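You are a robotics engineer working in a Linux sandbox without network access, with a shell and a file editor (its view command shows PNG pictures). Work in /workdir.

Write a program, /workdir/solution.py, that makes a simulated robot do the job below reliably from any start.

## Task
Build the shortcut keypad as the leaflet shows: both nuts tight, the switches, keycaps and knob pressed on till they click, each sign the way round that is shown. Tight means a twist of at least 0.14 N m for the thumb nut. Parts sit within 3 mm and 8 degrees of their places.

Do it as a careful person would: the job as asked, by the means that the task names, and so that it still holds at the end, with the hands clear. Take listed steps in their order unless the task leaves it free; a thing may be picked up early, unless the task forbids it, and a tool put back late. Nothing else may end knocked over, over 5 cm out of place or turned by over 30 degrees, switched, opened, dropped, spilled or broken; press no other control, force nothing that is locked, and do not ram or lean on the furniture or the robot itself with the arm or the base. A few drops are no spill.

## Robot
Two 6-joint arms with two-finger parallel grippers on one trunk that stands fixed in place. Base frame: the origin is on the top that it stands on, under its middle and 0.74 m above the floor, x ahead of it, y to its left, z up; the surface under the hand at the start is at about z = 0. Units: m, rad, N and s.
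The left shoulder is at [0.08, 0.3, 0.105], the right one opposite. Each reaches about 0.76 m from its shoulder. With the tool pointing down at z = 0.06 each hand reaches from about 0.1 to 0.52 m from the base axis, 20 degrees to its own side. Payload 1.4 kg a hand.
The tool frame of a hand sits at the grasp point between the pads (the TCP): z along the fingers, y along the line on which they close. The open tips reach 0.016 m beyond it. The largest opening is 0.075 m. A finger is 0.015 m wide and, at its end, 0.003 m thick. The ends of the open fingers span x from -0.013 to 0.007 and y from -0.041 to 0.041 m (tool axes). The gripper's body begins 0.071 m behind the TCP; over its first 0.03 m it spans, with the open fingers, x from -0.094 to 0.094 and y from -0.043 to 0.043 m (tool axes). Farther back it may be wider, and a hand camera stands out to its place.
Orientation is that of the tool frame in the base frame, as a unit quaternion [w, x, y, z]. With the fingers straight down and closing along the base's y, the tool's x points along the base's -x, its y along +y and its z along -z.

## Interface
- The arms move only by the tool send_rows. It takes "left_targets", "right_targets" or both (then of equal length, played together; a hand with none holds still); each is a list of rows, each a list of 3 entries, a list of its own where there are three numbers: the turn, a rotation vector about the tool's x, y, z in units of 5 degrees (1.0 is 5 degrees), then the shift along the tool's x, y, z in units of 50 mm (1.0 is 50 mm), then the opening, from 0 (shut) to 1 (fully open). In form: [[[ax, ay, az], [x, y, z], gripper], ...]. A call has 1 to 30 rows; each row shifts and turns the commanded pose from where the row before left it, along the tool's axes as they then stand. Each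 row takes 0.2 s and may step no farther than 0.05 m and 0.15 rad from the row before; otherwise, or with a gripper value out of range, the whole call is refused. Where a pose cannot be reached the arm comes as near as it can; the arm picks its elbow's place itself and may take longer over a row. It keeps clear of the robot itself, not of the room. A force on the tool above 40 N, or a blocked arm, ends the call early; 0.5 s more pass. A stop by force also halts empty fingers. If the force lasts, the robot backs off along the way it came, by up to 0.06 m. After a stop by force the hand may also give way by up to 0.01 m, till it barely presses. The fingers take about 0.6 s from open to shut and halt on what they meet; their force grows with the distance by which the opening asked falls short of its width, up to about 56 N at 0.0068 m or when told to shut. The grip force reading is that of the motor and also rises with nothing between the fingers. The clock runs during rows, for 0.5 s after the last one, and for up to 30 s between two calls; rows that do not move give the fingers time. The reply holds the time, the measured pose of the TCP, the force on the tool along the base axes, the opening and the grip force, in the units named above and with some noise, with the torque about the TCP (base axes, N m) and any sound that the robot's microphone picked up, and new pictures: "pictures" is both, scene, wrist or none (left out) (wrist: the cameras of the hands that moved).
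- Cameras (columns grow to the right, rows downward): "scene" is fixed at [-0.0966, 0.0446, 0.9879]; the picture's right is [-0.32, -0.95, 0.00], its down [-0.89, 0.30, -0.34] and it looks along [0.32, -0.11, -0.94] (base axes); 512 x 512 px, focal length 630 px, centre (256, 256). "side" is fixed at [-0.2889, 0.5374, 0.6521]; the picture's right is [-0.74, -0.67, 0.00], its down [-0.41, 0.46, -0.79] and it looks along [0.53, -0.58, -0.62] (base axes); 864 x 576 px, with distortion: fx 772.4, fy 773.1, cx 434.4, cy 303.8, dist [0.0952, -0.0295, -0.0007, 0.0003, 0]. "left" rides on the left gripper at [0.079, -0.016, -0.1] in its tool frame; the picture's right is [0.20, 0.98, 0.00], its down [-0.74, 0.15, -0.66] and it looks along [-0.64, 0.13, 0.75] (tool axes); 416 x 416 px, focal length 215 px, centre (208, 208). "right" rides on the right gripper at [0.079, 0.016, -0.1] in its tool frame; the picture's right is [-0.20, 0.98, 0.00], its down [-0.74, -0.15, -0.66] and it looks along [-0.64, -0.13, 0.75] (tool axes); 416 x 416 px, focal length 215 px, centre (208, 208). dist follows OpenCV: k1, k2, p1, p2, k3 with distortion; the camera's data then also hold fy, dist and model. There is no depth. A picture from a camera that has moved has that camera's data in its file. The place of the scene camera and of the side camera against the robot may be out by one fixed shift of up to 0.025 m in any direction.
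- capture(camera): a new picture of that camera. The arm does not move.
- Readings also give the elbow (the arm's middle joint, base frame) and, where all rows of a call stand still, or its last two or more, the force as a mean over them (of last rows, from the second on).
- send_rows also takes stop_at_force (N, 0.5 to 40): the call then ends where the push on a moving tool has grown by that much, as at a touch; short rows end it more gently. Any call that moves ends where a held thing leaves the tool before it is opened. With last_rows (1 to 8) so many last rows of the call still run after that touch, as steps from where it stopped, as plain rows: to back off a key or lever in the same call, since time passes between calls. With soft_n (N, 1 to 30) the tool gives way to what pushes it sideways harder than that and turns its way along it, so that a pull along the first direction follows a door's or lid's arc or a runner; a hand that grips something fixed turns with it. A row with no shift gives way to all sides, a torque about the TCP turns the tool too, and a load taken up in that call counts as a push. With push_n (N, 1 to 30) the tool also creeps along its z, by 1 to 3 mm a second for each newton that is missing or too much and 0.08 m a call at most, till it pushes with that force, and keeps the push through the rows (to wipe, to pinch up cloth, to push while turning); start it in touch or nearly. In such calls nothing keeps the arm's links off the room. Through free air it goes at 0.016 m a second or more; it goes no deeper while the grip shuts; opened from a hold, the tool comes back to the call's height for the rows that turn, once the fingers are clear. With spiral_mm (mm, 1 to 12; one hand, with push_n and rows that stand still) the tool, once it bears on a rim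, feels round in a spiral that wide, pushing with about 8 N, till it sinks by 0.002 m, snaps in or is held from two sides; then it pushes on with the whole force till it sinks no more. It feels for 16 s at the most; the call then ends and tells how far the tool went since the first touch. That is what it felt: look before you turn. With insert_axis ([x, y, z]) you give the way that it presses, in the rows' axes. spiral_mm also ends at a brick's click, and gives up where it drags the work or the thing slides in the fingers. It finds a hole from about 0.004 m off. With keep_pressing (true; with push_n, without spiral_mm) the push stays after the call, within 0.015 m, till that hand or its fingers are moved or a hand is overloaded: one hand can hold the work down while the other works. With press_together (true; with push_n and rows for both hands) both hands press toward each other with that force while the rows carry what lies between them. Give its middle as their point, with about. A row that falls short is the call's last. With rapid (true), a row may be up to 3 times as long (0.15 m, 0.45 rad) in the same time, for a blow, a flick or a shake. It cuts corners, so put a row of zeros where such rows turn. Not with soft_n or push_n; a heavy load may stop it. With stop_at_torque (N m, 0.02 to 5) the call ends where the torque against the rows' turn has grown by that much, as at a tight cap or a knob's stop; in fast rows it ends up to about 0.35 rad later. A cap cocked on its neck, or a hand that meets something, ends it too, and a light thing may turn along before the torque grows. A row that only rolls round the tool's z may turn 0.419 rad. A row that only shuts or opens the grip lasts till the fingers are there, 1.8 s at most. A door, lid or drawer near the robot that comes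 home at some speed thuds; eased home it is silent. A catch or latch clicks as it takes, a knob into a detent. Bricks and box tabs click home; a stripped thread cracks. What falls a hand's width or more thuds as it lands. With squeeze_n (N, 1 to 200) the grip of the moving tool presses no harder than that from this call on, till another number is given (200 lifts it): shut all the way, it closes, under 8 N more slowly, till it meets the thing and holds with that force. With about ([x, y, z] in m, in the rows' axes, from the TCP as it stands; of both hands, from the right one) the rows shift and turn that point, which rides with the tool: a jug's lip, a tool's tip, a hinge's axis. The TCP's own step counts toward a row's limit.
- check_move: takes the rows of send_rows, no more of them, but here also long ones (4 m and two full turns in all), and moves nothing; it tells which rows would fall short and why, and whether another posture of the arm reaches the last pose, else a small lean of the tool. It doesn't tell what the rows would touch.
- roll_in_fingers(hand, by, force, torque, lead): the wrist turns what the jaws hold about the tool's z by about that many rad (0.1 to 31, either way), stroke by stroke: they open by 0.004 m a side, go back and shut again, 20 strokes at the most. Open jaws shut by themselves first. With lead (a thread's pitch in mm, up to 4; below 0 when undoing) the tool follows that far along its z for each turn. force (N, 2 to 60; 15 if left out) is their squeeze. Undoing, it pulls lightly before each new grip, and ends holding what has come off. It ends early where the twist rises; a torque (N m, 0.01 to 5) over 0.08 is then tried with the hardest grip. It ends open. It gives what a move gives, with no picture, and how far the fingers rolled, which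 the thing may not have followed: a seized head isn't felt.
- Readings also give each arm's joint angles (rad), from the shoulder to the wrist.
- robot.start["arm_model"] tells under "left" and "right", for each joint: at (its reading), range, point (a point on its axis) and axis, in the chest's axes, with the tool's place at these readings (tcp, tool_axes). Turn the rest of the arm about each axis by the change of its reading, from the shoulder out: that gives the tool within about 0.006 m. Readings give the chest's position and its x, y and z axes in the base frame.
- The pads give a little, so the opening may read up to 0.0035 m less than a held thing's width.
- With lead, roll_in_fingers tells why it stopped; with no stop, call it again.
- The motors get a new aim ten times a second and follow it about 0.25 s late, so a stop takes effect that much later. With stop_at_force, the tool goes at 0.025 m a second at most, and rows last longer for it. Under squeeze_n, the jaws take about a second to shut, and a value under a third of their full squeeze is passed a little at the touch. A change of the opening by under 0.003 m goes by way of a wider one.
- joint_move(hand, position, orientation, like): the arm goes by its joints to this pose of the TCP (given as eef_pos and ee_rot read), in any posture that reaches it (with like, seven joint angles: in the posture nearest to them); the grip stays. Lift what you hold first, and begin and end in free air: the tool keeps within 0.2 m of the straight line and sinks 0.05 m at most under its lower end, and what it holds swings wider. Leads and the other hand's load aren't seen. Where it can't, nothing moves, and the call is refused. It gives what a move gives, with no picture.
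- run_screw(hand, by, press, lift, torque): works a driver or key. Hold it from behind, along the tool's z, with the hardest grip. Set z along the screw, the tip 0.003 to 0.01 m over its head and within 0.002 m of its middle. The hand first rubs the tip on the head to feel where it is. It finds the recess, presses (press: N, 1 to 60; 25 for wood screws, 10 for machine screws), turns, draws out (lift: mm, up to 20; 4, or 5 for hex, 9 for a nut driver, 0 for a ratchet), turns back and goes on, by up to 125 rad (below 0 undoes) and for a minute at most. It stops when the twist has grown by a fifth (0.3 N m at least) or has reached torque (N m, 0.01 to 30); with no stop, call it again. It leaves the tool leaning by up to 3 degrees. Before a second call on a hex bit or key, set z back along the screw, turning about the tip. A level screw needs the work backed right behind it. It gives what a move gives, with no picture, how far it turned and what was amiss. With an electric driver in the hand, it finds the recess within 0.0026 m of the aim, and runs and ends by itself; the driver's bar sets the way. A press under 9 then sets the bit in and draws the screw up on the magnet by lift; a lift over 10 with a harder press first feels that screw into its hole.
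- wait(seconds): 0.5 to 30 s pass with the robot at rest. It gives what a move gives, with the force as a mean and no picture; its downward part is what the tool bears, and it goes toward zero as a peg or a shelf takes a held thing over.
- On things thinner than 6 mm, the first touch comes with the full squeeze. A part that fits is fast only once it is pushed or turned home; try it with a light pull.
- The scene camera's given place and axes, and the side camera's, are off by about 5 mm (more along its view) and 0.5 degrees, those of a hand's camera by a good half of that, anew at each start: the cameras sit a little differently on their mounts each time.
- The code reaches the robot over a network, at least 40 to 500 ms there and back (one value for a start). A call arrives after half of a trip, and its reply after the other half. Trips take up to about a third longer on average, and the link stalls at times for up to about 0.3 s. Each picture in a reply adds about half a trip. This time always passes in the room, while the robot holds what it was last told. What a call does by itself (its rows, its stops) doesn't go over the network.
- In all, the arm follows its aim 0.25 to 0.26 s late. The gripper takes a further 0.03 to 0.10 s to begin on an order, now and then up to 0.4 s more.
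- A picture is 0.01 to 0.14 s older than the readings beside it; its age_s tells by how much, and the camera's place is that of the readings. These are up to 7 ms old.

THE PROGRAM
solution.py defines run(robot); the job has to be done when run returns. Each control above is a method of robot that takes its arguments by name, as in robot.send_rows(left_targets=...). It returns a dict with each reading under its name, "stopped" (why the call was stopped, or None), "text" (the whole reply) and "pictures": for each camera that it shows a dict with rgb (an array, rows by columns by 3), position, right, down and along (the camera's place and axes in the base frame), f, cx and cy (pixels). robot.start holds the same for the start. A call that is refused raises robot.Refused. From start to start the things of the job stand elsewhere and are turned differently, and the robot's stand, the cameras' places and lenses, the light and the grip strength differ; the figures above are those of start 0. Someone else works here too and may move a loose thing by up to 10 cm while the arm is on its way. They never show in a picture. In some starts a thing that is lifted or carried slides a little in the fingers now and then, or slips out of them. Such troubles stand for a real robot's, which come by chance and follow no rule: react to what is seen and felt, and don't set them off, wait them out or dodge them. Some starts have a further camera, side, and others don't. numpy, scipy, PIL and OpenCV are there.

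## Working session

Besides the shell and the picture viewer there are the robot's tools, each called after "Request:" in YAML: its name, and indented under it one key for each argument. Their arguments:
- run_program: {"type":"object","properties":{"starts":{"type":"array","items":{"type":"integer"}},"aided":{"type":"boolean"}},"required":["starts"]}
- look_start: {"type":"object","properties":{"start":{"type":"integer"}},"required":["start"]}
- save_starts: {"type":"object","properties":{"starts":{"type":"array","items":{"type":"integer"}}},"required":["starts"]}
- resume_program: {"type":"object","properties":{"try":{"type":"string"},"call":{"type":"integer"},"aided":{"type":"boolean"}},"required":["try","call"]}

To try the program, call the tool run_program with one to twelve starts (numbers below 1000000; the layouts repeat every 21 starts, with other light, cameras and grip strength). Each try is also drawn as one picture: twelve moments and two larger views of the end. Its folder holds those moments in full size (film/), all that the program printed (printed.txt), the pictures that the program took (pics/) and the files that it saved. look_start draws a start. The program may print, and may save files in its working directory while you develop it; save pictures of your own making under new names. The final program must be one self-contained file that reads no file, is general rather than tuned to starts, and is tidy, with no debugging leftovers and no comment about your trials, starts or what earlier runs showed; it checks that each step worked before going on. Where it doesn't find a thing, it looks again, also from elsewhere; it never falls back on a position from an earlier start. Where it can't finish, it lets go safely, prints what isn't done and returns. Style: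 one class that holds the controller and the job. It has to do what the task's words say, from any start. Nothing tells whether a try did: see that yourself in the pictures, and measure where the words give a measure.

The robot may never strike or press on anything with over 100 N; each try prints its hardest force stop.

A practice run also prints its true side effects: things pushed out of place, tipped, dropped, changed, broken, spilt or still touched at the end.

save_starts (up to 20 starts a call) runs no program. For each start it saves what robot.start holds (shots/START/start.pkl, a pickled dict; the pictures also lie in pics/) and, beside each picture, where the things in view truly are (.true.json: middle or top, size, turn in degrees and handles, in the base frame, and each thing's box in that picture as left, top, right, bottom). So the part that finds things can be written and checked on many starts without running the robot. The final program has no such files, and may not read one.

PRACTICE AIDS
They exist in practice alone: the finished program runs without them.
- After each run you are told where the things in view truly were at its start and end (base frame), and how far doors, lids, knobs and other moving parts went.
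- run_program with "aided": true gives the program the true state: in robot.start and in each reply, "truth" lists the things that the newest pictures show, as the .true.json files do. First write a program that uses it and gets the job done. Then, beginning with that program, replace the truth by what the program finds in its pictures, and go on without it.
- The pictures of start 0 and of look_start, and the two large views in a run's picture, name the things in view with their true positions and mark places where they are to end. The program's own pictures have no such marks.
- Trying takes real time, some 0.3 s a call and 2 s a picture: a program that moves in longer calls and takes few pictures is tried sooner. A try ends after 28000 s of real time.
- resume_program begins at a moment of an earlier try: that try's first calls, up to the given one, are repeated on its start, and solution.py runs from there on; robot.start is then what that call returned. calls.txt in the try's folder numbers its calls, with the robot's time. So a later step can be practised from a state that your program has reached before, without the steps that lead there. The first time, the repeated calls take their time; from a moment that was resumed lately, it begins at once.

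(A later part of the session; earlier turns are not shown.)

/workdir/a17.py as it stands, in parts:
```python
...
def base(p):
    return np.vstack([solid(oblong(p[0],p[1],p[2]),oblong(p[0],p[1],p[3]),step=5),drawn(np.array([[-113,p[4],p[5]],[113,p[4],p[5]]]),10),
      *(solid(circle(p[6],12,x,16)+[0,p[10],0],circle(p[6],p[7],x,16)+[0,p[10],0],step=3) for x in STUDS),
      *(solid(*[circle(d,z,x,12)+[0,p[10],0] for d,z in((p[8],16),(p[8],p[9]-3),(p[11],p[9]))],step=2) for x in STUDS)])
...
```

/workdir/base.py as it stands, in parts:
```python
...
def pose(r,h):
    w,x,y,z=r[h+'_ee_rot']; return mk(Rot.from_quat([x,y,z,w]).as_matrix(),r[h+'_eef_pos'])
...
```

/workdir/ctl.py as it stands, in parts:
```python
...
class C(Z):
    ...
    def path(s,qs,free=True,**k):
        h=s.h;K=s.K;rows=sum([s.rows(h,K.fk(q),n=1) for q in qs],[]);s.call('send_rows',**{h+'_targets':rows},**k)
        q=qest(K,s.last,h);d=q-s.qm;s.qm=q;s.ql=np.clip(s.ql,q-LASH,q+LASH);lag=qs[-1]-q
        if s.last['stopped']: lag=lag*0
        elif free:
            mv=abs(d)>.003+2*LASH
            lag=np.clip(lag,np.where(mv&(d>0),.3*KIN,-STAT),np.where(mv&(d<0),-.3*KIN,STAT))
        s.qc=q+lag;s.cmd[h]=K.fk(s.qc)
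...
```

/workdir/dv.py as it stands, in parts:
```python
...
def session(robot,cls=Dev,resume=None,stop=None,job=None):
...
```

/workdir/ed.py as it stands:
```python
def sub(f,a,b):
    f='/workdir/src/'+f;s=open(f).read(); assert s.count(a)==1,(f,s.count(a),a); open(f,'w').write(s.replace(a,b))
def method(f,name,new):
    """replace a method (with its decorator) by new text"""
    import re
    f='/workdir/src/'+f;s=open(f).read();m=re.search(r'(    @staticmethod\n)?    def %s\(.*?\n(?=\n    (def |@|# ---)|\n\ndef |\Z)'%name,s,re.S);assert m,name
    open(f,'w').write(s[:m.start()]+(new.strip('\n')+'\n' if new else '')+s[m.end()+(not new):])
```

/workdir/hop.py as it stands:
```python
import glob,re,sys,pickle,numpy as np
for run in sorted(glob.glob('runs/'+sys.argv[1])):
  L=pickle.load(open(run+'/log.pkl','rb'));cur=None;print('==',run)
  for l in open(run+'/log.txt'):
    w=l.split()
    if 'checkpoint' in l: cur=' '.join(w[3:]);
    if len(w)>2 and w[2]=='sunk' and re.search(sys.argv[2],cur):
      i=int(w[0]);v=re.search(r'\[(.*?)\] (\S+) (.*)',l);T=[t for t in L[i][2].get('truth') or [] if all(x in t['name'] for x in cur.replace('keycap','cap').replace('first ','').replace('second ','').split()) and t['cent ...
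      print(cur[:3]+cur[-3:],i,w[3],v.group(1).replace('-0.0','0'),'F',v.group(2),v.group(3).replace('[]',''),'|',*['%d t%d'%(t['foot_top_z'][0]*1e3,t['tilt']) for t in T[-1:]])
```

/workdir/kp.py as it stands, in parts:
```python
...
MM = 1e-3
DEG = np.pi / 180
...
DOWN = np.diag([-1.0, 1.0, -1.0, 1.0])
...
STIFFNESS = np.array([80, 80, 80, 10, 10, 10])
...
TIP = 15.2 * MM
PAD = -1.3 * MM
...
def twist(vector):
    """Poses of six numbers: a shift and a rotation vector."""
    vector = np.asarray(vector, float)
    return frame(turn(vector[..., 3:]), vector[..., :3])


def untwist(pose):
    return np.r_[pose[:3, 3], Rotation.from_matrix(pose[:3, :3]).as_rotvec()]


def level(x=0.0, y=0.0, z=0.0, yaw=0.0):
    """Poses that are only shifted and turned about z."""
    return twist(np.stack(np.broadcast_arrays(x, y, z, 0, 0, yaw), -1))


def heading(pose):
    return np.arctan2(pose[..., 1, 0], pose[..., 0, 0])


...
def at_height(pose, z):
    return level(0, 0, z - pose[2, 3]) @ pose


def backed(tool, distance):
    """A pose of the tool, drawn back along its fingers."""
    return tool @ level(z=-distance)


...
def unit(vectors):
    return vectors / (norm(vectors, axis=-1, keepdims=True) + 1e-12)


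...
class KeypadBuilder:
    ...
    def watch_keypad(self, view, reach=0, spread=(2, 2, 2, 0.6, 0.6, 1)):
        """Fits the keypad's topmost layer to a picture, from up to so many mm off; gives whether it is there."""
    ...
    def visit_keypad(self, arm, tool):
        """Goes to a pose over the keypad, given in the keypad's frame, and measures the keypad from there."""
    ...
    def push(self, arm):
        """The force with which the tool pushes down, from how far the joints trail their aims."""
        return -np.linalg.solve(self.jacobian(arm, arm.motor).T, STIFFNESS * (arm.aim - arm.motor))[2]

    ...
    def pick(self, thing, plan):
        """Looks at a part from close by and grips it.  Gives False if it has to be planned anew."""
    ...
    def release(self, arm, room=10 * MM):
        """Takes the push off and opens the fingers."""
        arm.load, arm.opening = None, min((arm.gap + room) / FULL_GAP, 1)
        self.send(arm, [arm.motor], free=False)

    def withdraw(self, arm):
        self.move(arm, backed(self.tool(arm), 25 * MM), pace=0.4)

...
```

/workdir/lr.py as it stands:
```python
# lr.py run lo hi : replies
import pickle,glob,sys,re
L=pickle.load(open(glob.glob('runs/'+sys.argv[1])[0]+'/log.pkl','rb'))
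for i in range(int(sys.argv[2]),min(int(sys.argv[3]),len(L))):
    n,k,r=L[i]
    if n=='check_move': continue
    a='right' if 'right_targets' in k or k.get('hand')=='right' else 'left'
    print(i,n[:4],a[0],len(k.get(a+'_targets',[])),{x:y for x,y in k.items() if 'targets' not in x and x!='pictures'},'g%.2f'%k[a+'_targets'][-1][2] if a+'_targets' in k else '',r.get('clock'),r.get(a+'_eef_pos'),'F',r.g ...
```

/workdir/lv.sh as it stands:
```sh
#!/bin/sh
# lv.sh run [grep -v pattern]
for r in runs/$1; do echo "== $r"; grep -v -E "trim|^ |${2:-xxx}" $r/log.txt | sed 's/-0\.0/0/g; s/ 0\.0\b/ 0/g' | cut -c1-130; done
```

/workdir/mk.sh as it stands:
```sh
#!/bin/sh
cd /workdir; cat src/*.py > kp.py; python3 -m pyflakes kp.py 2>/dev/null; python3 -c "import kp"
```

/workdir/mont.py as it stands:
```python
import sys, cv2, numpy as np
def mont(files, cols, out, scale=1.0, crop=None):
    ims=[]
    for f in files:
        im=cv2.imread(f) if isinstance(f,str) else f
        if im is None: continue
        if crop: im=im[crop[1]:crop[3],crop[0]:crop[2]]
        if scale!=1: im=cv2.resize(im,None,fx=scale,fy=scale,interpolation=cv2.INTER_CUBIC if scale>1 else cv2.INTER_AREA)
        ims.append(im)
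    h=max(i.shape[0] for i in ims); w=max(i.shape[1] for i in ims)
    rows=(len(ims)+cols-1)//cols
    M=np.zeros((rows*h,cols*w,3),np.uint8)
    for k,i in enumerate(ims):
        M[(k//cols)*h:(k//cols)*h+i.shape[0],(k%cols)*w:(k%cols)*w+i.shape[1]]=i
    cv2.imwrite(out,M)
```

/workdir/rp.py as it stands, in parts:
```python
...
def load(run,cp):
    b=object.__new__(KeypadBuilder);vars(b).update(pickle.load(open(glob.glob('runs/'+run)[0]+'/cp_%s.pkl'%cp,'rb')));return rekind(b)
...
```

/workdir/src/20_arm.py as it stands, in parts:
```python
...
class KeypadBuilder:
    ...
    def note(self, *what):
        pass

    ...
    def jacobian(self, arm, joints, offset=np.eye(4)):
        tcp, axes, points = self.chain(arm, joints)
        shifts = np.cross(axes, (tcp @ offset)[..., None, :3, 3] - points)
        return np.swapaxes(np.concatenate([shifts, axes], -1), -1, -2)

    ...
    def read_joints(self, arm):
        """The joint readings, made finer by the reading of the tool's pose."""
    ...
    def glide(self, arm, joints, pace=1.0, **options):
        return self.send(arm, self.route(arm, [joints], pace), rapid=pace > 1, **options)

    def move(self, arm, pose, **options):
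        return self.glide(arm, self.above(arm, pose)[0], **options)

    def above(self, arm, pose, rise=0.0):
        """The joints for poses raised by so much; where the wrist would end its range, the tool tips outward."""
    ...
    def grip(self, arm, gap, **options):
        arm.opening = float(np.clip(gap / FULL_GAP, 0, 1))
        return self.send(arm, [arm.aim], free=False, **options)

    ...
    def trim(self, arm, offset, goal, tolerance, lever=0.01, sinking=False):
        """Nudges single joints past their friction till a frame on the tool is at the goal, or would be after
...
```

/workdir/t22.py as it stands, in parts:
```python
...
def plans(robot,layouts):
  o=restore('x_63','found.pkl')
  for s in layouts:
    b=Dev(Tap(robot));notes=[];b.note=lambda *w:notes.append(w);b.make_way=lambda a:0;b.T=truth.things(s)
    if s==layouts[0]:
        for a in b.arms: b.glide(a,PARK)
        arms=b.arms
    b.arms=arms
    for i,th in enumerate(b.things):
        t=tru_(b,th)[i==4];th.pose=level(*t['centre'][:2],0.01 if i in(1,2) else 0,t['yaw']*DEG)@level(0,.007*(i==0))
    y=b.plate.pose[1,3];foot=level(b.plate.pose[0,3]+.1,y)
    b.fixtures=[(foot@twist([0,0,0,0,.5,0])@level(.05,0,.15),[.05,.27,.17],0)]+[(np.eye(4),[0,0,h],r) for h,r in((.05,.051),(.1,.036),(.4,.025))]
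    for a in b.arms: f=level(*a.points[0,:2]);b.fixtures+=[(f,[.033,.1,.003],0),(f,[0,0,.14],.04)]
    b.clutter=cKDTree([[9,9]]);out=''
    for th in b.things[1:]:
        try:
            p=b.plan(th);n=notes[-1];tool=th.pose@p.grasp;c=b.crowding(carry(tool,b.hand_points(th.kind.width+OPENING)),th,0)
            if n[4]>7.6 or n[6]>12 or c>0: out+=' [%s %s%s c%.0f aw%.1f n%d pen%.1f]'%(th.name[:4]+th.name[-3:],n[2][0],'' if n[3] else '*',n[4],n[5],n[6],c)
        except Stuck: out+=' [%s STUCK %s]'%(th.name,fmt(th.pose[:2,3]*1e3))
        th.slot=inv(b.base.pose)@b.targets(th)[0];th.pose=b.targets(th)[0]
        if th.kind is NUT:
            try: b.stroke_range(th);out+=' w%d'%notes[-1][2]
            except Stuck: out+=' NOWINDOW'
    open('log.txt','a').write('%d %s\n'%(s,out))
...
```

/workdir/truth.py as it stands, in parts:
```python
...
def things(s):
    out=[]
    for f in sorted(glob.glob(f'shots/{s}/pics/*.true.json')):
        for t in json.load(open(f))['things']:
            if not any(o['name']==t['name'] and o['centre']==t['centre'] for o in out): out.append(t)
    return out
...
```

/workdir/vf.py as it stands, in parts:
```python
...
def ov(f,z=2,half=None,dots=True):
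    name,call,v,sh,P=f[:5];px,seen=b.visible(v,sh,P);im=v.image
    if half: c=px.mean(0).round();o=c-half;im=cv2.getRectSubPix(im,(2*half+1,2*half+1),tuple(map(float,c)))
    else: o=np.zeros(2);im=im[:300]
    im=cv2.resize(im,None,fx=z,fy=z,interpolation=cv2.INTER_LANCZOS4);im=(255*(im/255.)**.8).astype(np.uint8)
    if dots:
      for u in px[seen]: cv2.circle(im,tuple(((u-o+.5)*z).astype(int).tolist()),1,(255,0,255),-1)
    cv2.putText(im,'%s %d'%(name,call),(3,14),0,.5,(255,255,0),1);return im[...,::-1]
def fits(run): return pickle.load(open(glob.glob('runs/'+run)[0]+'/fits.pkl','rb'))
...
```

```bash
cd /workdir; python3 hop.py '043_start6[458]' 'cap|knob|nut' | sed 's/ 0\.0/ 0/g' | cut -c1-75; python3 - <<'E'
import pickle
L=pickle.load(open('/workdir/runs/043_start64/log.pkl','rb'))
for t in L[-1][2]['truth'][5::5]: print(t)
E
```

```text
== runs/043_start64
firnut 177 29.7 -1.9 -0.9 3.6 -1.8 -2.1 -1.0 F -0.17  | 36 t3
firnut 200 29.7 0.1 -2.2 3.6 -0.4 -0.4 0 F 0.47  | 37 t1
firnut 205 29.7 0.2 0.3 3.3 0.5 -0.7 0.1 F 0.55  | 36 t0
firnut 233 29.7 0.2 0.2 4.1 1.2 0 -0.1 F 0.69  | 36 t4
firnut 252 29.7 0.6 1.0 5.6 0.8 -0.9 0 F -1.9  | 37 t4
firnut 267 29.7 0.3 1.5 4.1 0.9 -0.9 -0.1 F -0.52  | 36 t3
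firnut 275 29.7 0.4 -0.4 7.0 0.3 -0.3 0.1 F -1.9  | 39 t3
firnut 285 29.7 0.7 1.3 7.4 0.4 -0.5 -0.1 F -4.9  | 40 t2
firnut 308 29.7 -0.7 0.8 7.1 1.0 -0.2 0 F -1.2  | 39 t2
firnut 328 29.7 0.4 -0.4 9.0 0.8 -0.5 -0.2 F 1.0  | 41 t2
firnut 384 29.7 0.6 1.5 2.2 2.4 -0.7 0.1 F 0.52  | 32 t2
secnut 638 29.7 0 0.3 5.3 2.0 -0.3 -0.2 F 3.7  | 25 t0
secnut 646 29.7 0.7 0.3 5.2 1.6 -0.3 -0.3 F 3.4  | 25 t0
secnut 656 29.7 0.7 0.3 4.7 1.6 -0.2 -0.3 F 4.1  | 25 t0
secnut 670 29.7 0.7 1.2 4.5 2.0 -0.1 -0.7 F 3.6  | 25 t0
secnut 682 29.7 0.8 0.3 4.7 1.8 -0.4 -0.5 F 3.5  | 25 t0
secnut 693 29.7 0.5 -0.3 0.5 1.6 0.3 -0.4 F 1.8  | 25 t0
teacap 1272 31.5 -0.1 -0.3 -0.6 -2.0 2.1 0.9 F 1.5 ['snap'] | 31 t0
oracap 1303 31.5 -1.1 0 -0.1 0.3 2.8 0.6 F 1.4 ['snap'] | 31 t4
purcap 1332 31.5 0 -0.3 -0.8 -0.5 1.8 -0.1 F 0.63 ['snap'] | 31 t1
pincap 1360 31.5 -0.1 0.1 1.5 -0.3 0.7 0.9 F 1.4  | 34 t1
crecap 1394 31.5 -0.7 -0.3 -0.1 -1.0 1.1 0.5 F 0.51  | 32 t2
knonob 1423 28.0 0 -1.1 -1.1 -2.3 0.3 0.5 F 0.21  | 26 t3
== runs/043_start65
firnut 128 29.7 -0.4 0 -0.6 0.2 0.8 -1.2 F 0.49  | 30 t0
secnut 262 29.7 -0.9 -0.2 4.6 -2.3 2.5 1.1 F 6.4  | 25 t0
secnut 278 29.7 -1.1 -0.5 4.6 -2.2 0.9 1.0 F 5.6  | 25 t0
secnut 293 29.7 0.6 -2.1 -2.3 -3.3 1.2 1.1 F 0.19  | 25 t0
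teacap 754 31.5 -1.1 -0.1 4.2 -0.1 2.8 -0.6 F -0.02  | 38 t2
teacap 776 31.5 -0.1 -0.4 3.8 0 1.9 -0.3 F 0.95  | 38 t1
teacap 786 31.5 -0.1 0.1 4.2 0.1 0.5 0 F 0.68  | 37 t1
teacap 820 31.5 -1.5 -1.5 3.9 -0.9 1.0 0.3 F 0.54  | 37 t0
teacap 835 31.5 -1.1 0 3.8 -0.7 1.0 0.4 F 0.56  | 36 t1
teacap 854 31.5 0.8 0.4 3.3 -0.5 1.9 0 F 1.0  | 36 t1
teacap 864 31.5 0.1 0.1 4.4 0 0.4 0.1 F 1.1  | 36 t2
teacap 882 31.5 1.9 1.4 4.3 1.1 -0.8 0 F 1.2  | 36 t3
teacap 908 31.5 0.9 0.7 2.6 -0.3 0.9 0.3 F 1.2  | 35 t1
oracap 951 31.5 -0.4 0.4 0.9 2.8 -1.3 0.2 F 0.93  | 32 t3
purcap 1017 31.5 0.1 -0.3 3.6 1.4 1.6 0.1 F 0.67  | 36 t1
purcap 1025 31.5 -0.1 -0.7 3.7 -0.5 1.1 0.1 F -0.78  | 35 t4
purcap 1049 31.5 0.5 0.5 3.8 0.3 0.1 0.4 F 0.38 ['snap'] | 34 t4
purcap 1063 31.5 -0.2 -0.3 4.3 0.1 0.4 0.8 F -0.92 ['snap'] | 35 t4
purcap 1073 31.5 0.2 -0.3 5.1 0.1 0.3 0.5 F 05 ['snap'] | 36 t4
purcap 1104 31.5 -1.2 0.7 2.3 1.8 1.9 -0.2 F -1.1 ['snap'] | 33 t2
pincap 1176 31.5 1.7 0.8 5.5 2.4 1.9 0.2 F 4.1  | 37 t1
pincap 1184 31.5 -1.5 -0.3 2.4 0.1 1.1 -0.2 F 2.4 ['snap'] | 33 t2
crecap 1255 31.5 -0.4 0.2 -1.3 -2.4 -1.7 0.2 F 0.68 ['snap'] | 31 t2
knonob 1289 28.0 -0.2 -1.2 5.3 -2.2 1.8 -0.1 F 5.0  | 35 t3
knonob 1297 28.0 -0.1 -1.6 5.4 -2.5 1.2 0.1 F 5.7  | 35 t3
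knonob 1316 28.0 -1.1 -0.2 -0.6 -2.7 2.0 0.4 F 1.2  | 28 t3
== runs/043_start68
firnut 119 29.7 -0.8 0.2 5.6 -0.5 2.8 0.2 F 6.4  | 36 t4
firnut 143 29.7 -1.0 -1.4 0.6 -1.3 3.9 0.3 F 2.4  | 30 t8
secnut 244 29.7 -0.9 1.0 -0.7 1.2 1.9 -1.7 F 0.42  | 25 t0
teacap 565 31.5 0 -0.4 0.1 -2.2 -0.9 0.4 F 1.4 ['snap'] | 32 t2
oracap 610 31.5 0.2 -1.9 0 -2.8 0.6 0.6 F 1.7 ['snap'] | 34 t3
purcap 667 31.5 -1.8 2.3 1.8 -0.8 2.0 0.8 F 3.4 ['snap'] | 34 t0
{'name': 'red key switch', 'centre': [0.112, -0.129, 0.027], 'size': [0.016, 0.016, 0.016], 'yaw': -178.0, 'tilt': 0, 'foot_top_z': [0.02, 0.035]}
{'name': 'teal keycap', 'centre': [0.112, -0.129, 0.037], 'size': [0.018, 0.018, 0.011], 'yaw': 94.0, 'tilt': 0, 'foot_top_z': [0.032, 0.043]}
{'name': 'knurled knob', 'centre': [0.107, -0.009, 0.034], 'size': [0.022, 0.022, 0.017], 'yaw': 44.0, 'tilt': 0, 'foot_top_z': [0.026, 0.043]}
```

```bash
cd /workdir; python3 - <<'E'
import pickle,glob,collections
c=collections.Counter()
for f in glob.glob('runs/04*/log.pkl'):
    for n,k,r in pickle.load(open(f,'rb')):
        if r.get('heard'): c[repr(r['heard'])]+=1
print(c)
E
python3 lr.py 043_start65 518 530 | cut -c1-200
python3 - <<'E'
from ed import *
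method('20_arm.py','press','''
    def press(self, arm, pose, force, pace=0.3, aside=(0, 0), **options):
        """Aims at a pose and so far beyond it that the tool pushes down, and maybe aside, with a force."""
        joints = self.above(arm, pose)[0]
        torques = [*aside, -force] @ self.jacobian(arm, joints)[:3]
        return self.glide(arm, joints + torques * (1 / STIFFNESS + arm.errors[1]), pace, free=False, **options)
''')
E
./mk.sh
cat > solution.py <<'E'
from dv import *
def tr(b,name):
    t=[t for t in b.reply['truth'] if name in t['name']]
    return '%s z%d t%d'%(np.array(t[0]['centre'][:2])*1e3,t[0]['foot_top_z'][0]*1e3,t[0]['tilt']) if t else '?'
def tip(b,arm,thing,F):
    tool=b.base.pose@level(thing.x,0,.035+TIP,0)@DOWN@level(-PAD)
    arm.opening=0
    b.visit_keypad(arm,inv(b.base.pose)@backed(tool,.02))
    tool=b.base.pose@level(thing.x,0,.035+TIP,0)@DOWN@level(-PAD)
    b.move(arm,backed(tool,.005));b.trim(arm,np.eye(4),backed(tool,.005),1*MM,0)
    for f in F:
        b.press(arm,tool,f);b.note('tip',thing.name,f,b.push(arm),b.sounds,tr(b,thing.name.split()[0]));b.sounds=[]
    b.move(arm,backed(tool,.02));b.note('off',b.sounds,tr(b,thing.name.split()[0]));b.sounds=[]
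def pull(b,arm,thing,F):
    tool=b.base.pose@level(thing.x,0,.028+TIP,0)@DOWN@level(-PAD)
    arm.opening=.35;b.move(arm,backed(tool,.02));b.move(arm,tool);b.trim(arm,np.eye(4),tool,.8*MM,0)
    b.grip(arm,0,squeeze_n=25);b.note('gripped',arm.gap/MM,b.sounds);b.sounds=[];t=b.tool(arm)
    for f in F:
        b.press(arm,t,-f);b.note('pull',f,b.push(arm),b.sounds,tr(b,thing.name.split()[0]))
        if b.sounds or b.tool(arm)[2,3]>t[2,3]+.003: break
    b.sounds=[];b.press(arm,t,0);b.release(arm);b.withdraw(arm);b.note('left',b.sounds,tr(b,thing.name.split()[0]));b.sounds=[]
def job(b):
    arm=b.arms[0];red,blue,yel=b.things[5:8]
    tip(b,arm,red,[4,8,15]);tip(b,arm,blue,[4,8,15])
    pull(b,arm,blue,[2,4,6,8,11,15]);tip(b,arm,blue,[4,8,15])
    plan=b.plan(yel);slot=inv(b.base.pose)@plan.goal
    assert b.pick(yel,plan)
    b.grip(arm,0,squeeze_n=50)
    hold=arm.hold
    b.visit_keypad(arm,at_height(slot,.052)@inv(arm.hold));arm.hold=hold
    for (ex,ey),d in zip([(0,0),(1.3,1.3),(-1.3,-1.3),(1.3,-1.3),(-1.3,1.3),(0,0),(0,0),(0,0)],[(1,1)]*5+[(1,-1),(-1,1),(-1,-1)]):
        d=unit(np.array(d,float));K=b.base.pose
        def P(off,z,th): return b.base.pose@twist([yel.x+ex*MM+d[0]*off*MM,ey*MM+d[1]*off*MM,z*MM,-d[1]*th*DEG,d[0]*th*DEG,0])@level(yaw=heading(slot))
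        def say(w):
            b.note(w,untwist(inv(slot)@inv(b.base.pose)@b.tool(arm)@arm.hold)/np.repeat([MM,DEG],3),b.push(arm),b.sounds,tr(b,'yellow'));b.sounds=[]
        v=b.move(arm,P(-2.8,31,9)@inv(arm.hold),look=True);yel.pose=v.tool@arm.hold;b.watch_keypad(v)
        b.trim(arm,arm.hold,P(-2.8,31,9),.8*MM,.008);say('hover %s %s %s'%(ex,ey,d))
        w=b.base.pose[:2,:2]@d
        b.press(arm,P(-2.8,24,9)@inv(arm.hold),2.5);say('touch')
        b.press(arm,P(0,23,9)@inv(arm.hold),3,aside=3*w);say('slide')
        b.press(arm,P(0,21,0)@inv(arm.hold),3,aside=1*w);say('upright')
        b.move(arm,P(0,35,0)@inv(arm.hold),pace=.3);say('out')
def run(robot): session(robot,resume=('043_start68','yellow_switch'),job=job)
E
```

```text
Counter({"'snap'": 24, "'pop'": 7, "'pop, snap'": 1})
520 send r 10 {} g0.41 775.9 [0.2222, 0.0958, 0.063] F [-0.5, -1.9, -1.2] T [-0.01, 0.01, 0.01] 0.0304 0.1  
522 send r 1 {'rapid': False} g0.41 777.2 [0.2207, 0.0963, 0.0432] F [1.1, 2.1, 0.7] T [-0.02, 0.01, 0.0] 0.0304 0.1  
523 send r 4 {'rapid': False} g0.41 778.7 [0.2188, 0.0968, 0.0207] F [0.7, 2.6, 8.5] T [0.01, -0.03, -0.06] 0.0304 0.1  
524 send r 3 {'rapid': False} g0.41 780.0 [0.2199, 0.0945, 0.0252] F [-1.0, -1.9, -0.9] T [0.05, -0.03, -0.01] 0.0304 0.0  
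525 send r 1 {} g0.41 781.0 [0.2197, 0.0964, 0.0272] F [-0.6, -0.6, -0.1] T [-0.01, -0.05, -0.01] 0.0304 0.1  
526 send r 2 {} g0.41 782.1 [0.2199, 0.0967, 0.0268] F [0.2, -0.5, 0.0] T [0.0, 0.02, 0.02] 0.0304 0.1  
527 send r 1 {'squeeze_n': 25} g0.00 783.9 [0.2193, 0.0954, 0.0268] F [-0.7, 0.1, 0.9] T [0.06, -0.04, 0.04] 0.0148 25.9  
528 send r 2 {'rapid': False} g0.00 785.0 [0.2203, 0.0943, 0.0624] F [-1.6, -2.3, -0.2] T [0.04, 0.01, 0.03] 0.0148 25.6  
```

Request:
resume_program:
  try: "043_start68"
  call: 398
  aided: true

```text
start 68: the program crashed; ended at 656 s after 0 calls; force stops 0; side effects: none; picture: runs/044_start68/film.png
truly, at the start (base frame, m): keypad base middle [0.226, 0.323, 0.019], turned -85.0 degrees; circuit board middle [0.166, 0.101, 0.009], turned -148.0 degrees; switch plate middle [0.44, 0.339, 0.012], turned -89.0 degrees; thumb nut middle [0.312, 0.394, 0.007], turned -63.0 degrees; thumb nut middle [0.329, 0.445, 0.007], turned 32.0 degrees; red key switch middle [0.363, 0.407, 0.008], turned 175.0 degrees; blue key switch middle [0.269, 0.542, 0.008], turned 44.0 degrees; yellow key switch middle [0.028, 0.488, 0.008], turned 165.0 degrees; green key switch middle [0.416, 0.571, 0.008], turned -122.0 degrees; brown key switch middle [0.143, 0.243, 0.008], turned 34.0 degrees; teal keycap middle [0.381, 0.151, 0.006], turned -118.0 degrees; orange keycap middle [0.413, 0.023, 0.006], turned 80.0 degrees; purple keycap middle [0.302, 0.027, 0.006], turned -105.0 degrees; pink keycap middle [0.11, 0.376, 0.006], turned 3.0 degrees; cream keycap middle [0.435, 0.146, 0.006], turned -101.0 degrees; knurled knob middle [0.336, 0.145, 0.009], turned -81.0 degrees
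truly, at the end (base frame, m): keypad base middle [0.227, 0.323, 0.019], turned -83.0 degrees; circuit board middle [0.234, 0.324, 0.027], turned -83.0 degrees; switch plate middle [0.234, 0.324, 0.023], turned -83.0 degrees; thumb nut middle [0.207, 0.17, 0.01], turned -169.0 degrees; thumb nut middle [0.222, 0.418, 0.032], turned 2.0 degrees; red key switch middle [0.363, 0.407, 0.008], turned 175.0 degrees; blue key switch middle [0.269, 0.542, 0.008], turned 44.0 degrees; yellow key switch middle [0.028, 0.488, 0.008], turned 165.0 degrees; green key switch middle [0.416, 0.571, 0.008], turned -122.0 degrees; brown key switch middle [0.143, 0.243, 0.008], turned 34.0 degrees; teal keycap middle [0.381, 0.151, 0.006], turned -118.0 degrees; orange keycap middle [0.413, 0.023, 0.006], turned 80.0 degrees; purple keycap middle [0.302, 0.027, 0.006], turned -105.0 degrees; pink keycap middle [0.11, 0.376, 0.006], turned 3.0 degrees; cream keycap middle [0.435, 0.146, 0.006], turned -101.0 degrees; knurled knob middle [0.336, 0.145, 0.009], turned -81.0 degrees
Traceback (most recent call last):
  File "solution.py", line 1, in <module>
    from dv import *
ModuleNotFoundError: No module named 'dv'
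```

```bash
cd /workdir; ./lv.sh '044*' 'keypad|load|table|before|confirm'
```

```text
== runs/044_start68grep: runs/044_start68/log.txt: No such file or directory
```

```bash
cd /workdir; python3 - <<'E'
s=open('solution.py').read()
s="import sys;sys.path.insert(0,'/workdir')\n"+s
s=s.replace("""    tip(b,arm,red,[4,8,15]);tip(b,arm,blue,[4,8,15])
    pull(b,arm,blue,[2,4,6,8,11,15]);tip(b,arm,blue,[4,8,15])
""","""    for a in b.arms:
        a.motor=b.read_joints(a);a.aim=a.motor.copy();a.link=a.motor.copy()
    b.busy=arm;yel=red
""").replace("tr(b,'yellow')","tr(b,'red')").replace("'yellow_switch'","'second_nut'")
s=s.replace("""        b.move(arm,P(0,35,0)@inv(arm.hold),pace=.3);say('out')
""","""        if d.sum()<-1: break
        b.move(arm,P(0,35,0)@inv(arm.hold),pace=.3);say('out')
    b.move(arm,b.tool(arm),free=False);b.release(arm);yel.slot=slot;b.withdraw(arm);b.note('left',b.sounds,tr(b,'red'));b.sounds=[]
    tip(b,arm,red,[4,8,15]);pull(b,arm,red,[2,4,6,8,11,15]);tip(b,arm,red,[4,8,15]);pull(b,arm,red,[2,4,6,8,11,15])
""")
open('solution.py','w').write(s)
E
```

```text
(no output)
```

Request:
resume_program:
  try: "043_start68"
  call: 398
  aided: true

```text
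start 68: the program ran to its end; ended at 804 s after 127 calls; force stops 0; side effects: none; picture: runs/045_start68/film.png
truly, at the start (base frame, m): keypad base middle [0.226, 0.323, 0.019], turned -85.0 degrees; circuit board middle [0.166, 0.101, 0.009], turned -148.0 degrees; switch plate middle [0.44, 0.339, 0.012], turned -89.0 degrees; thumb nut middle [0.312, 0.394, 0.007], turned -63.0 degrees; thumb nut middle [0.329, 0.445, 0.007], turned 32.0 degrees; red key switch middle [0.363, 0.407, 0.008], turned 175.0 degrees; blue key switch middle [0.269, 0.542, 0.008], turned 44.0 degrees; yellow key switch middle [0.028, 0.488, 0.008], turned 165.0 degrees; green key switch middle [0.416, 0.571, 0.008], turned -122.0 degrees; brown key switch middle [0.143, 0.243, 0.008], turned 34.0 degrees; teal keycap middle [0.381, 0.151, 0.006], turned -118.0 degrees; orange keycap middle [0.413, 0.023, 0.006], turned 80.0 degrees; purple keycap middle [0.302, 0.027, 0.006], turned -105.0 degrees; pink keycap middle [0.11, 0.376, 0.006], turned 3.0 degrees; cream keycap middle [0.435, 0.146, 0.006], turned -101.0 degrees; knurled knob middle [0.336, 0.145, 0.009], turned -81.0 degrees
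truly, at the end (base frame, m): keypad base middle [0.227, 0.323, 0.019], turned -83.0 degrees; circuit board middle [0.234, 0.324, 0.027], turned -83.0 degrees; switch plate middle [0.234, 0.324, 0.023], turned -83.0 degrees; thumb nut middle [0.207, 0.17, 0.01], turned -169.0 degrees; thumb nut middle [0.222, 0.418, 0.032], turned 3.0 degrees; red key switch middle [0.227, 0.384, 0.027], turned 97.0 degrees; blue key switch middle [0.269, 0.542, 0.008], turned 44.0 degrees; yellow key switch middle [0.028, 0.488, 0.008], turned 165.0 degrees; green key switch middle [0.416, 0.571, 0.008], turned -122.0 degrees; brown key switch middle [0.143, 0.243, 0.008], turned 34.0 degrees; teal keycap middle [0.381, 0.151, 0.006], turned -118.0 degrees; purple keycap middle [0.302, 0.027, 0.006], turned -105.0 degrees; pink keycap middle [0.11, 0.376, 0.006], turned 3.0 degrees; cream keycap middle [0.435, 0.146, 0.006], turned -101.0 degrees; knurled knob middle [0.336, 0.145, 0.009], turned -81.0 degrees; amplifier chassis middle [0.31, -0.42, 0.054], turned -90.0 degrees
cpu 5
```

```bash
cd /workdir; ./lv.sh '045*' 'keypad|load|table|before|confirm'
```

```text
== runs/045_start68
221 656s plan red switch left True 3.1 0.00 2 [224.4 382.4]
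234 672s gap 15.1 [-4.4 -0.2 20.9]
242 683s hover 0 0 [0.7 0.7] [-1.9 1.5 11.4 6.7 5.1 -0.7] 0.76 [] [225. 383.] z31 t8
243 684s touch [-1.4 0.7 3.7 6.0 6.5 -0.2] 4.3 [] [226. 383.] z23 t8
244 686s slide [-0.1 -0.4 3.3 5.8 6.9 -0.1] 5.5 [] [226. 383.] z23 t9
245 687s upright [1.5 -0.2 -0.7 -0.2 0.7 -0.3] 2.6 [] [227. 384.] z20 t1
246 688s out [0 1.3 13.4 0.1 0.6 -0.1] -2.7 [] [226. 384.] z34 t1
250 693s hover 1.3 1.3 [0.7 0.7] [-0.5 0.7 10.6 6.1 5.4 -0.2] 1.1 [] [226. 383.] z30 t7
251 694s touch [0.4 -0.1 3.0 5.9 6.5 -0.2] 3.8 [] [227. 383.] z23 t8
252 695s slide [2.0 -0.7 0.5 5.8 6.7 -0.2] 2.0 [] [228. 383.] z20 t9
253 696s upright [2.2 -0.7 -0.7 -0.2 0.5 -0.5] 2.4 [] [227. 383.] z21 t1
254 698s out [1.4 0.5 14.1 0.2 0.3 -0.4] -2.9 [] [227. 383.] z35 t1
258 702s hover -1.3 -1.3 [0.7 0.7] [-3.2 3.7 11.4 6.2 6.1 -0.1] 1.3 [] [223. 385.] z31 t8
259 703s touch [-2.3 1.6 3.7 5.6 6.5 -0.3] 5.1 [] [224. 384.] z24 t8
260 705s slide [0.5 -0.2 3.4 5.5 6.1 -0.5] 5.4 [] [226. 383.] z24 t7
261 706s upright [1.9 -0.7 0.4 -0.6 -0.4 -0.5] 3.0 [] [227. 383.] z21 t1
262 707s out [-0.1 1.1 14.7 -0.1 0 -0.3] -2.5 [] [225. 384.] z35 t1
268 713s hover 1.3 -1.3 [0.7 0.7] [-2.6 1.1 11.2 6.2 6.6 -0.9] 2.1 [] [224. 383.] z31 t8
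269 714s touch [-2.5 -1.4 4.8 5.6 6.0 0.2] 5.6 [] [224. 381.] z25 t7
270 716s slide [-0.3 -3.3 4.6 5.9 6.0 -0.3] 5.9 [] [225. 380.] z25 t7
271 717s upright [-0.3 -3.2 3.9 -0.3 -0.4 -0.6] 6.4 [] [225. 381.] z25 t2
272 718s out [-0.1 -1.2 15.0 -0.1 -0.2 -0.3] -2.1 [] [225. 382.] z36 t2
273 720s hover -1.3 1.3 [0.7 0.7] [-1.2 2.9 11.5 6.2 6.0 -0.2] -1.1 [] [225. 385.] z31 t7
274 721s touch [1.0 0.1 3.4 5.4 6.1 -0.1] 4.8 [] [228. 383.] z23 t7
275 722s slide [2.3 -0.9 2.7 5.4 6.0 -0.2] 4.3 [] [228. 383.] z23 t7
276 724s upright [1.6 -0.6 1.4 -0.3 0.3 -0.5] 4.5 [] [227. 383.] z22 t1
277 725s out [1.3 1.4 15.3 -0.1 -0.4 -0.2] -3.1 [] [226. 384.] z36 t2
280 728s hover 0 0 [ 0.7 -0.7] [1.8 2.7 11.3 6.0 -5.7 0.4] -3.5 [] [227. 385.] z30 t9
281 729s touch [0.7 0.1 2.0 5.9 -5.8 0.3] 2.2 [] [226. 383.] z21 t9
282 730s slide [-1.7 -0.8 0.9 5.9 -5.7 0.3] 1.2 [] [226. 383.] z21 t9
283 732s upright [-0.4 -1.0 -0.4 -0.4 0.3 -0.1] 0.55 [] [227. 384.] z20 t2
284 733s out [-1.0 0.1 14.5 -0.1 0.4 0.1] -2.3 [] [225. 383.] z35 t2
288 738s hover 0 0 [-0.7  0.7] [-1.8 -1.6 11.6 -6.9 7.0 0.9] 3.1 [] [225. 383.] z32 t8
289 739s touch [-1.6 -2.4 3.8 -6.7 6.5 0.2] 3.6 [] [225. 382.] z24 t8
290 740s slide [0 -0.1 3.5 -6.2 6.3 0] 3.9 [] [226. 383.] z24 t8
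291 741s upright [1.3 0.2 0.1 -0.5 0 0.1] 3.1 [] [227. 384.] z21 t3
292 742s out [-0.8 -0.2 14.9 -0.2 -0.6 0] -3.4 [] [224. 383.] z36 t3
298 749s hover 0 0 [-0.7 -0.7] [1.6 -2.7 10.7 -6.3 -5.8 0.1] -0.30 [] [227. 381.] z29 t10
299 750s touch [1.0 -3.7 4.5 -6.7 -5.7 0.1] 5.7 [] [227. 380.] z23 t10
300 751s slide [-2.0 -0.5 4.4 -6.0 -5.2 0.2] 6.1 [] [226. 383.] z23 t10
301 752s upright [-0.8 -0.2 4.4 -0.3 0.5 0.4] 6.6 [] [226. 382.] z25 t2
304 756s left [] [227. 384.] z21 t0
309 762s tip red switch 4 3.2 [] [227. 384.] z21 t0
310 763s tip red switch 8 4.2 [] [226. 383.] z20 t7
311 764s tip red switch 15 10.4 [] [226. 383.] z20 t6
312 765s off [] [227. 384.] z21 t0
316 771s gripped 2.8 ['snap']
317 772s pull 2 -2.2 [] [227. 384.] z20 t0
318 772s pull 4 -4.4 [] [227. 384.] z20 t0
319 773s pull 6 -6.4 [] [227. 384.] z20 t0
320 774s pull 8 -5.7 ['pop'] [227. 384.] z22 t0
323 778s left ['snap', 'pop'] [227. 384.] z20 t0
330 785s tip red switch 4 -0.67 ['snap'] [227. 384.] z20 t0
331 786s tip red switch 8 2.2 [] [227. 384.] z20 t0
332 788s tip red switch 15 9.0 [] [227. 384.] z20 t0
333 789s off ['pop'] [227. 384.] z20 t0
340 797s gripped 3.2 ['snap']
341 798s pull 2 -2.5 [] [227. 384.] z20 t0
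342 799s pull 4 -4.7 [] [227. 384.] z20 t0
343 800s pull 6 -6.1 ['pop'] [227. 384.] z21 t0
346 804s left ['snap', 'pop'] [227. 384.] z20 t0
```

```bash
cd /workdir; python3 lr.py '045*' 85 128 | cut -c1-170 | sed "s/{'rapid': False}//"; grep -E "keypad" runs/045*/log.txt | tail -4; python3 vf.py '045_start68:13,14' 2 3 2>&1 | tail -3; cat vf.py
```

```text
85 send l 2  g0.33 756.1 [0.2278, 0.3874, 0.0685] F [-0.8, -0.2, -2.1] T [0.01, -0.02, -0.01] 0.0243 0.1  
87 send l 6 {} g0.00 758.2 [0.2286, 0.3831, 0.0713] F [-0.3, 0.2, 1.2] T [0.0, 0.02, -0.01] 0.0 44.1  
88 send l 1  g0.00 759.8 [0.2287, 0.3835, 0.0578] F [-0.8, 0.6, -0.1] T [-0.01, -0.01, -0.01] 0.0 44.1  
89 send l 1 {} g0.00 760.7 [0.2285, 0.3835, 0.0601] F [0.3, 0.1, 0.7] T [-0.01, 0.03, -0.02] 0.0 44.2  
90 send l 2  g0.00 761.8 [0.224, 0.38, 0.0499] F [-0.5, -0.8, -0.5] T [0.02, -0.01, 0.02] 0.0 44.7  
91 send l 1  g0.00 762.8 [0.2224, 0.3781, 0.0477] F [0.8, 0.7, 1.5] T [0.01, 0.01, -0.01] 0.0 44.2  
92 send l 2  g0.00 763.9 [0.2218, 0.378, 0.0471] F [0.8, 0.0, 9.3] T [0.09, 0.01, 0.0] 0.0 45.1  
93 send l 2  g0.00 765.1 [0.2273, 0.3845, 0.0763] F [-0.4, 0.7, -1.4] T [-0.02, -0.05, -0.02] 0.0 44.1  
94 send l 1  g0.35 766.0 [0.2283, 0.3842, 0.0689] F [-0.3, -0.6, 0.0] T [-0.01, 0.04, -0.02] 0.0261 0.0  
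95 send l 1  g0.35 767.0 [0.2282, 0.3851, 0.0481] F [0.7, -0.2, 0.4] T [0.0, 0.02, -0.01] 0.0261 0.0  
96 send l 1 {} g0.35 767.9 [0.2282, 0.3845, 0.0476] F [0.6, 0.2, -0.7] T [0.01, -0.01, -0.01] 0.0261 0.0  
97 send l 1 {'squeeze_n': 25} g0.00 770.6 [0.2277, 0.3846, 0.0475] F [0.3, -0.2, 4.5] T [-0.03, 0.01, -0.04] 0.0028 25.1 snap 
98 send l 1  g0.00 771.5 [0.2276, 0.3855, 0.0479] F [-1.5, -0.1, -1.2] T [0.0, 0.01, -0.03] 0.0028 24.5  
99 send l 1  g0.00 772.5 [0.2278, 0.3854, 0.0481] F [-1.1, -0.4, -2.4] T [-0.01, -0.01, 0.0] 0.0028 25.0  
100 send l 1  g0.00 773.4 [0.2279, 0.3856, 0.0482] F [0.0, -0.6, -4.8] T [0.0, 0.05, 0.01] 0.0028 24.6  
101 send l 1  g0.00 774.4 [0.2278, 0.3861, 0.0503] F [-0.9, -1.3, -3.0] T [-0.08, 0.01, -0.03] 0.0028 24.0 pop 
102 send l 2  g0.00 775.6 [0.2274, 0.3848, 0.0478] F [1.0, 0.5, -0.4] T [0.02, 0.0, -0.03] 0.0028 24.8 snap 
103 send l 1 {} g0.17 777.0 [0.2291, 0.3849, 0.0481] F [0.7, 0.2, 0.8] T [0.0, -0.02, -0.01] 0.0129 0.0 pop 
104 send l 2  g0.17 778.2 [0.2281, 0.3842, 0.0726] F [0.4, 0.6, -0.8] T [-0.01, -0.02, -0.02] 0.0129 0.0  
106 send l 4 {} g0.00 780.0 [0.2261, 0.3837, 0.0754] F [0.6, 0.2, 1.0] T [0.03, -0.03, 0.0] 0.0 23.5  
107 send l 1  g0.00 781.5 [0.228, 0.3855, 0.0581] F [1.2, 0.6, 1.3] T [0.01, 0.04, 0.03] 0.0 24.2  
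108 send l 1 {} g0.00 782.4 [0.2259, 0.3851, 0.0563] F [0.7, 0.3, 0.5] T [0.02, 0.0, 0.02] 0.0 23.5  
109 send l 1 {} g0.00 783.3 [0.2269, 0.3848, 0.0581] F [0.8, 0.0, -1.1] T [-0.01, -0.01, -0.02] 0.0 23.8  
110 send l 1 {} g0.00 784.2 [0.2279, 0.3848, 0.0589] F [0.6, 0.6, 0.8] T [0.0, 0.0, 0.0] 0.0 23.9  
111 send l 2  g0.00 785.4 [0.2224, 0.3802, 0.0476] F [-1.2, -0.3, 2.5] T [0.01, 0.0, -0.01] 0.0 23.6 snap 
112 send l 1  g0.00 786.3 [0.2222, 0.3798, 0.0471] F [-1.6, 0.6, 6.2] T [0.03, -0.01, 0.04] 0.0 24.7  
113 send l 2  g0.00 787.5 [0.2218, 0.3795, 0.0467] F [-0.2, 0.9, 13.0] T [0.08, -0.02, -0.02] 0.0 23.9  
114 send l 2  g0.00 788.6 [0.2281, 0.3838, 0.069] F [-0.2, 0.6, -1.2] T [-0.02, -0.02, -0.01] 0.0 24.4 pop 
115 send l 1  g0.35 790.0 [0.2291, 0.3838, 0.0671] F [0.5, -0.2, 0.3] T [-0.01, 0.01, 0.01] 0.026 0.0  
116 send l 1  g0.35 791.1 [0.226, 0.3836, 0.047] F [-0.6, -0.3, 0.5] T [0.01, 0.02, -0.03] 0.026 0.1  
117 send l 1 {} g0.35 792.0 [0.2249, 0.3845, 0.0448] F [-0.4, -0.3, -1.2] T [-0.02, -0.04, -0.06] 0.026 0.0  
118 send l 1 {} g0.35 793.0 [0.227, 0.3849, 0.0485] F [-0.6, -0.9, -0.2] T [-0.02, 0.01, 0.0] 0.026 0.0  
119 send l 1 {} g0.35 794.1 [0.2264, 0.3846, 0.0473] F [-1.1, -0.6, -1.0] T [0.01, -0.01, 0.05] 0.026 0.1  
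120 send l 1 {} g0.35 795.0 [0.2271, 0.3847, 0.0474] F [-0.2, -1.1, 0.0] T [0.0, -0.01, 0.01] 0.026 0.2  
121 send l 1 {'squeeze_n': 25} g0.00 797.4 [0.228, 0.3849, 0.0478] F [-1.1, 0.4, 0.2] T [-0.01, -0.04, -0.02] 0.0032 24.7 snap 
122 send l 1  g0.00 798.4 [0.2277, 0.3853, 0.048] F [-0.8, -0.7, -0.6] T [0.04, -0.02, 0.0] 0.0032 24.2  
123 send l 1  g0.00 799.3 [0.2278, 0.3856, 0.0481] F [1.4, -1.1, -3.6] T [0.01, 0.0, 0.01] 0.0032 24.6  
124 send l 1  g0.00 800.3 [0.228, 0.3851, 0.0492] F [1.0, -1.5, 0.2] T [-0.05, -0.01, -0.05] 0.0032 25.1 pop 
125 send l 2  g0.00 801.4 [0.2278, 0.3842, 0.0479] F [0.2, 0.7, -0.3] T [0.06, 0.01, -0.03] 0.0032 24.9 snap 
126 send l 1 {} g0.18 802.9 [0.2271, 0.3847, 0.0476] F [-0.2, -0.1, 0.7] T [-0.02, 0.01, 0.0] 0.0133 0.0 pop 
127 send l 2  g0.18 804.0 [0.2253, 0.384, 0.0702] F [-1.4, 0.6, -0.1] T [0.0, -0.02, -0.02] 0.0133 0.1  
285 735s keypad 0.36 [-0.7 -0.7 0.5 1.2 0.6 -0.2] #10
293 744s keypad 0.38 [1.1 1.2 -1.1 -1.0 -0.4 0.2] #11
306 758s keypad 0.44 [-1.7 -0.6 3.3 -0.9 0.3 -0.1] #12
325 780s keypad 0.43 [-0.6 0.1 -0.0 0.2 0.1 -0.1] #13
    run,idx=item.split(':');F=fits(run);ims+=[ov(F[i],float(sys.argv[3]),int(sys.argv[4]) if len(sys.argv)>4 else None) for i in map(int,idx.split(','))]
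                                                 ~^^^
IndexError: list index out of range
# vf.py run idxs cols zoom [half] : overlays of logged fits
from dv import *
from mont import mont
b=object.__new__(KeypadBuilder)
def ov(f,z=2,half=None,dots=True):
    name,call,v,sh,P=f[:5];px,seen=b.visible(v,sh,P);im=v.image
    if half: c=px.mean(0).round();o=c-half;im=cv2.getRectSubPix(im,(2*half+1,2*half+1),tuple(map(float,c)))
    else: o=np.zeros(2);im=im[:300]
    im=cv2.resize(im,None,fx=z,fy=z,interpolation=cv2.INTER_LANCZOS4);im=(255*(im/255.)**.8).astype(np.uint8)
    if dots:
      for u in px[seen]: cv2.circle(im,tuple(((u-o+.5)*z).astype(int).tolist()),1,(255,0,255),-1)
    cv2.putText(im,'%s %d'%(name,call),(3,14),0,.5,(255,255,0),1);return im[...,::-1]
def fits(run): return pickle.load(open(glob.glob('runs/'+run)[0]+'/fits.pkl','rb'))
if __name__=='__main__':
    ims=[]
    for item in sys.argv[1].split('+'):
        run,idx=item.split(':');F=fits(run);ims+=[ov(F[i],float(sys.argv[3]),int(sys.argv[4]) if len(sys.argv)>4 else None) for i in map(int,idx.split(','))]
    mont(ims,int(sys.argv[2]),'view/a.png')
```

```bash
cd /workdir; python3 lr.py '045*' 62 66 | cut -c1-170 | sed "s/{'rapid': False}//"; python3 - <<'E'
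from vf import *
F=fits('045_start68')
ims=[ov(F[i],6,36,False) for i in (0,1,2)]
for i in (12,13):
    v=F[i][2];im=v.image[120:260,140:280];ims.append(cv2.resize(im,(438,438),interpolation=cv2.INTER_LANCZOS4)[...,::-1])
ims.append(ov(F[1],6,36,True))
mont(ims,3,'view/a.png')
E
```

```text
62 send l 2  g0.00 729.2 [0.226, 0.3838, 0.044] F [0.4, 2.4, 1.4] T [-0.02, 0.03, 0.03] 0.0148 57.7  
63 send l 3  g0.00 730.5 [0.2238, 0.3826, 0.0429] F [2.8, 3.9, 1.1] T [0.06, -0.01, 0.0] 0.0148 58.4  
64 send l 3  g0.00 732.0 [0.2267, 0.3858, 0.0412] F [-0.9, -0.1, 3.4] T [0.01, -0.02, -0.05] 0.0148 58.2  
65 send l 3  g0.00 733.4 [0.2258, 0.3861, 0.0561] F [-0.6, 0.4, -1.7] T [-0.01, -0.04, 0.0] 0.0148 57.9  
```

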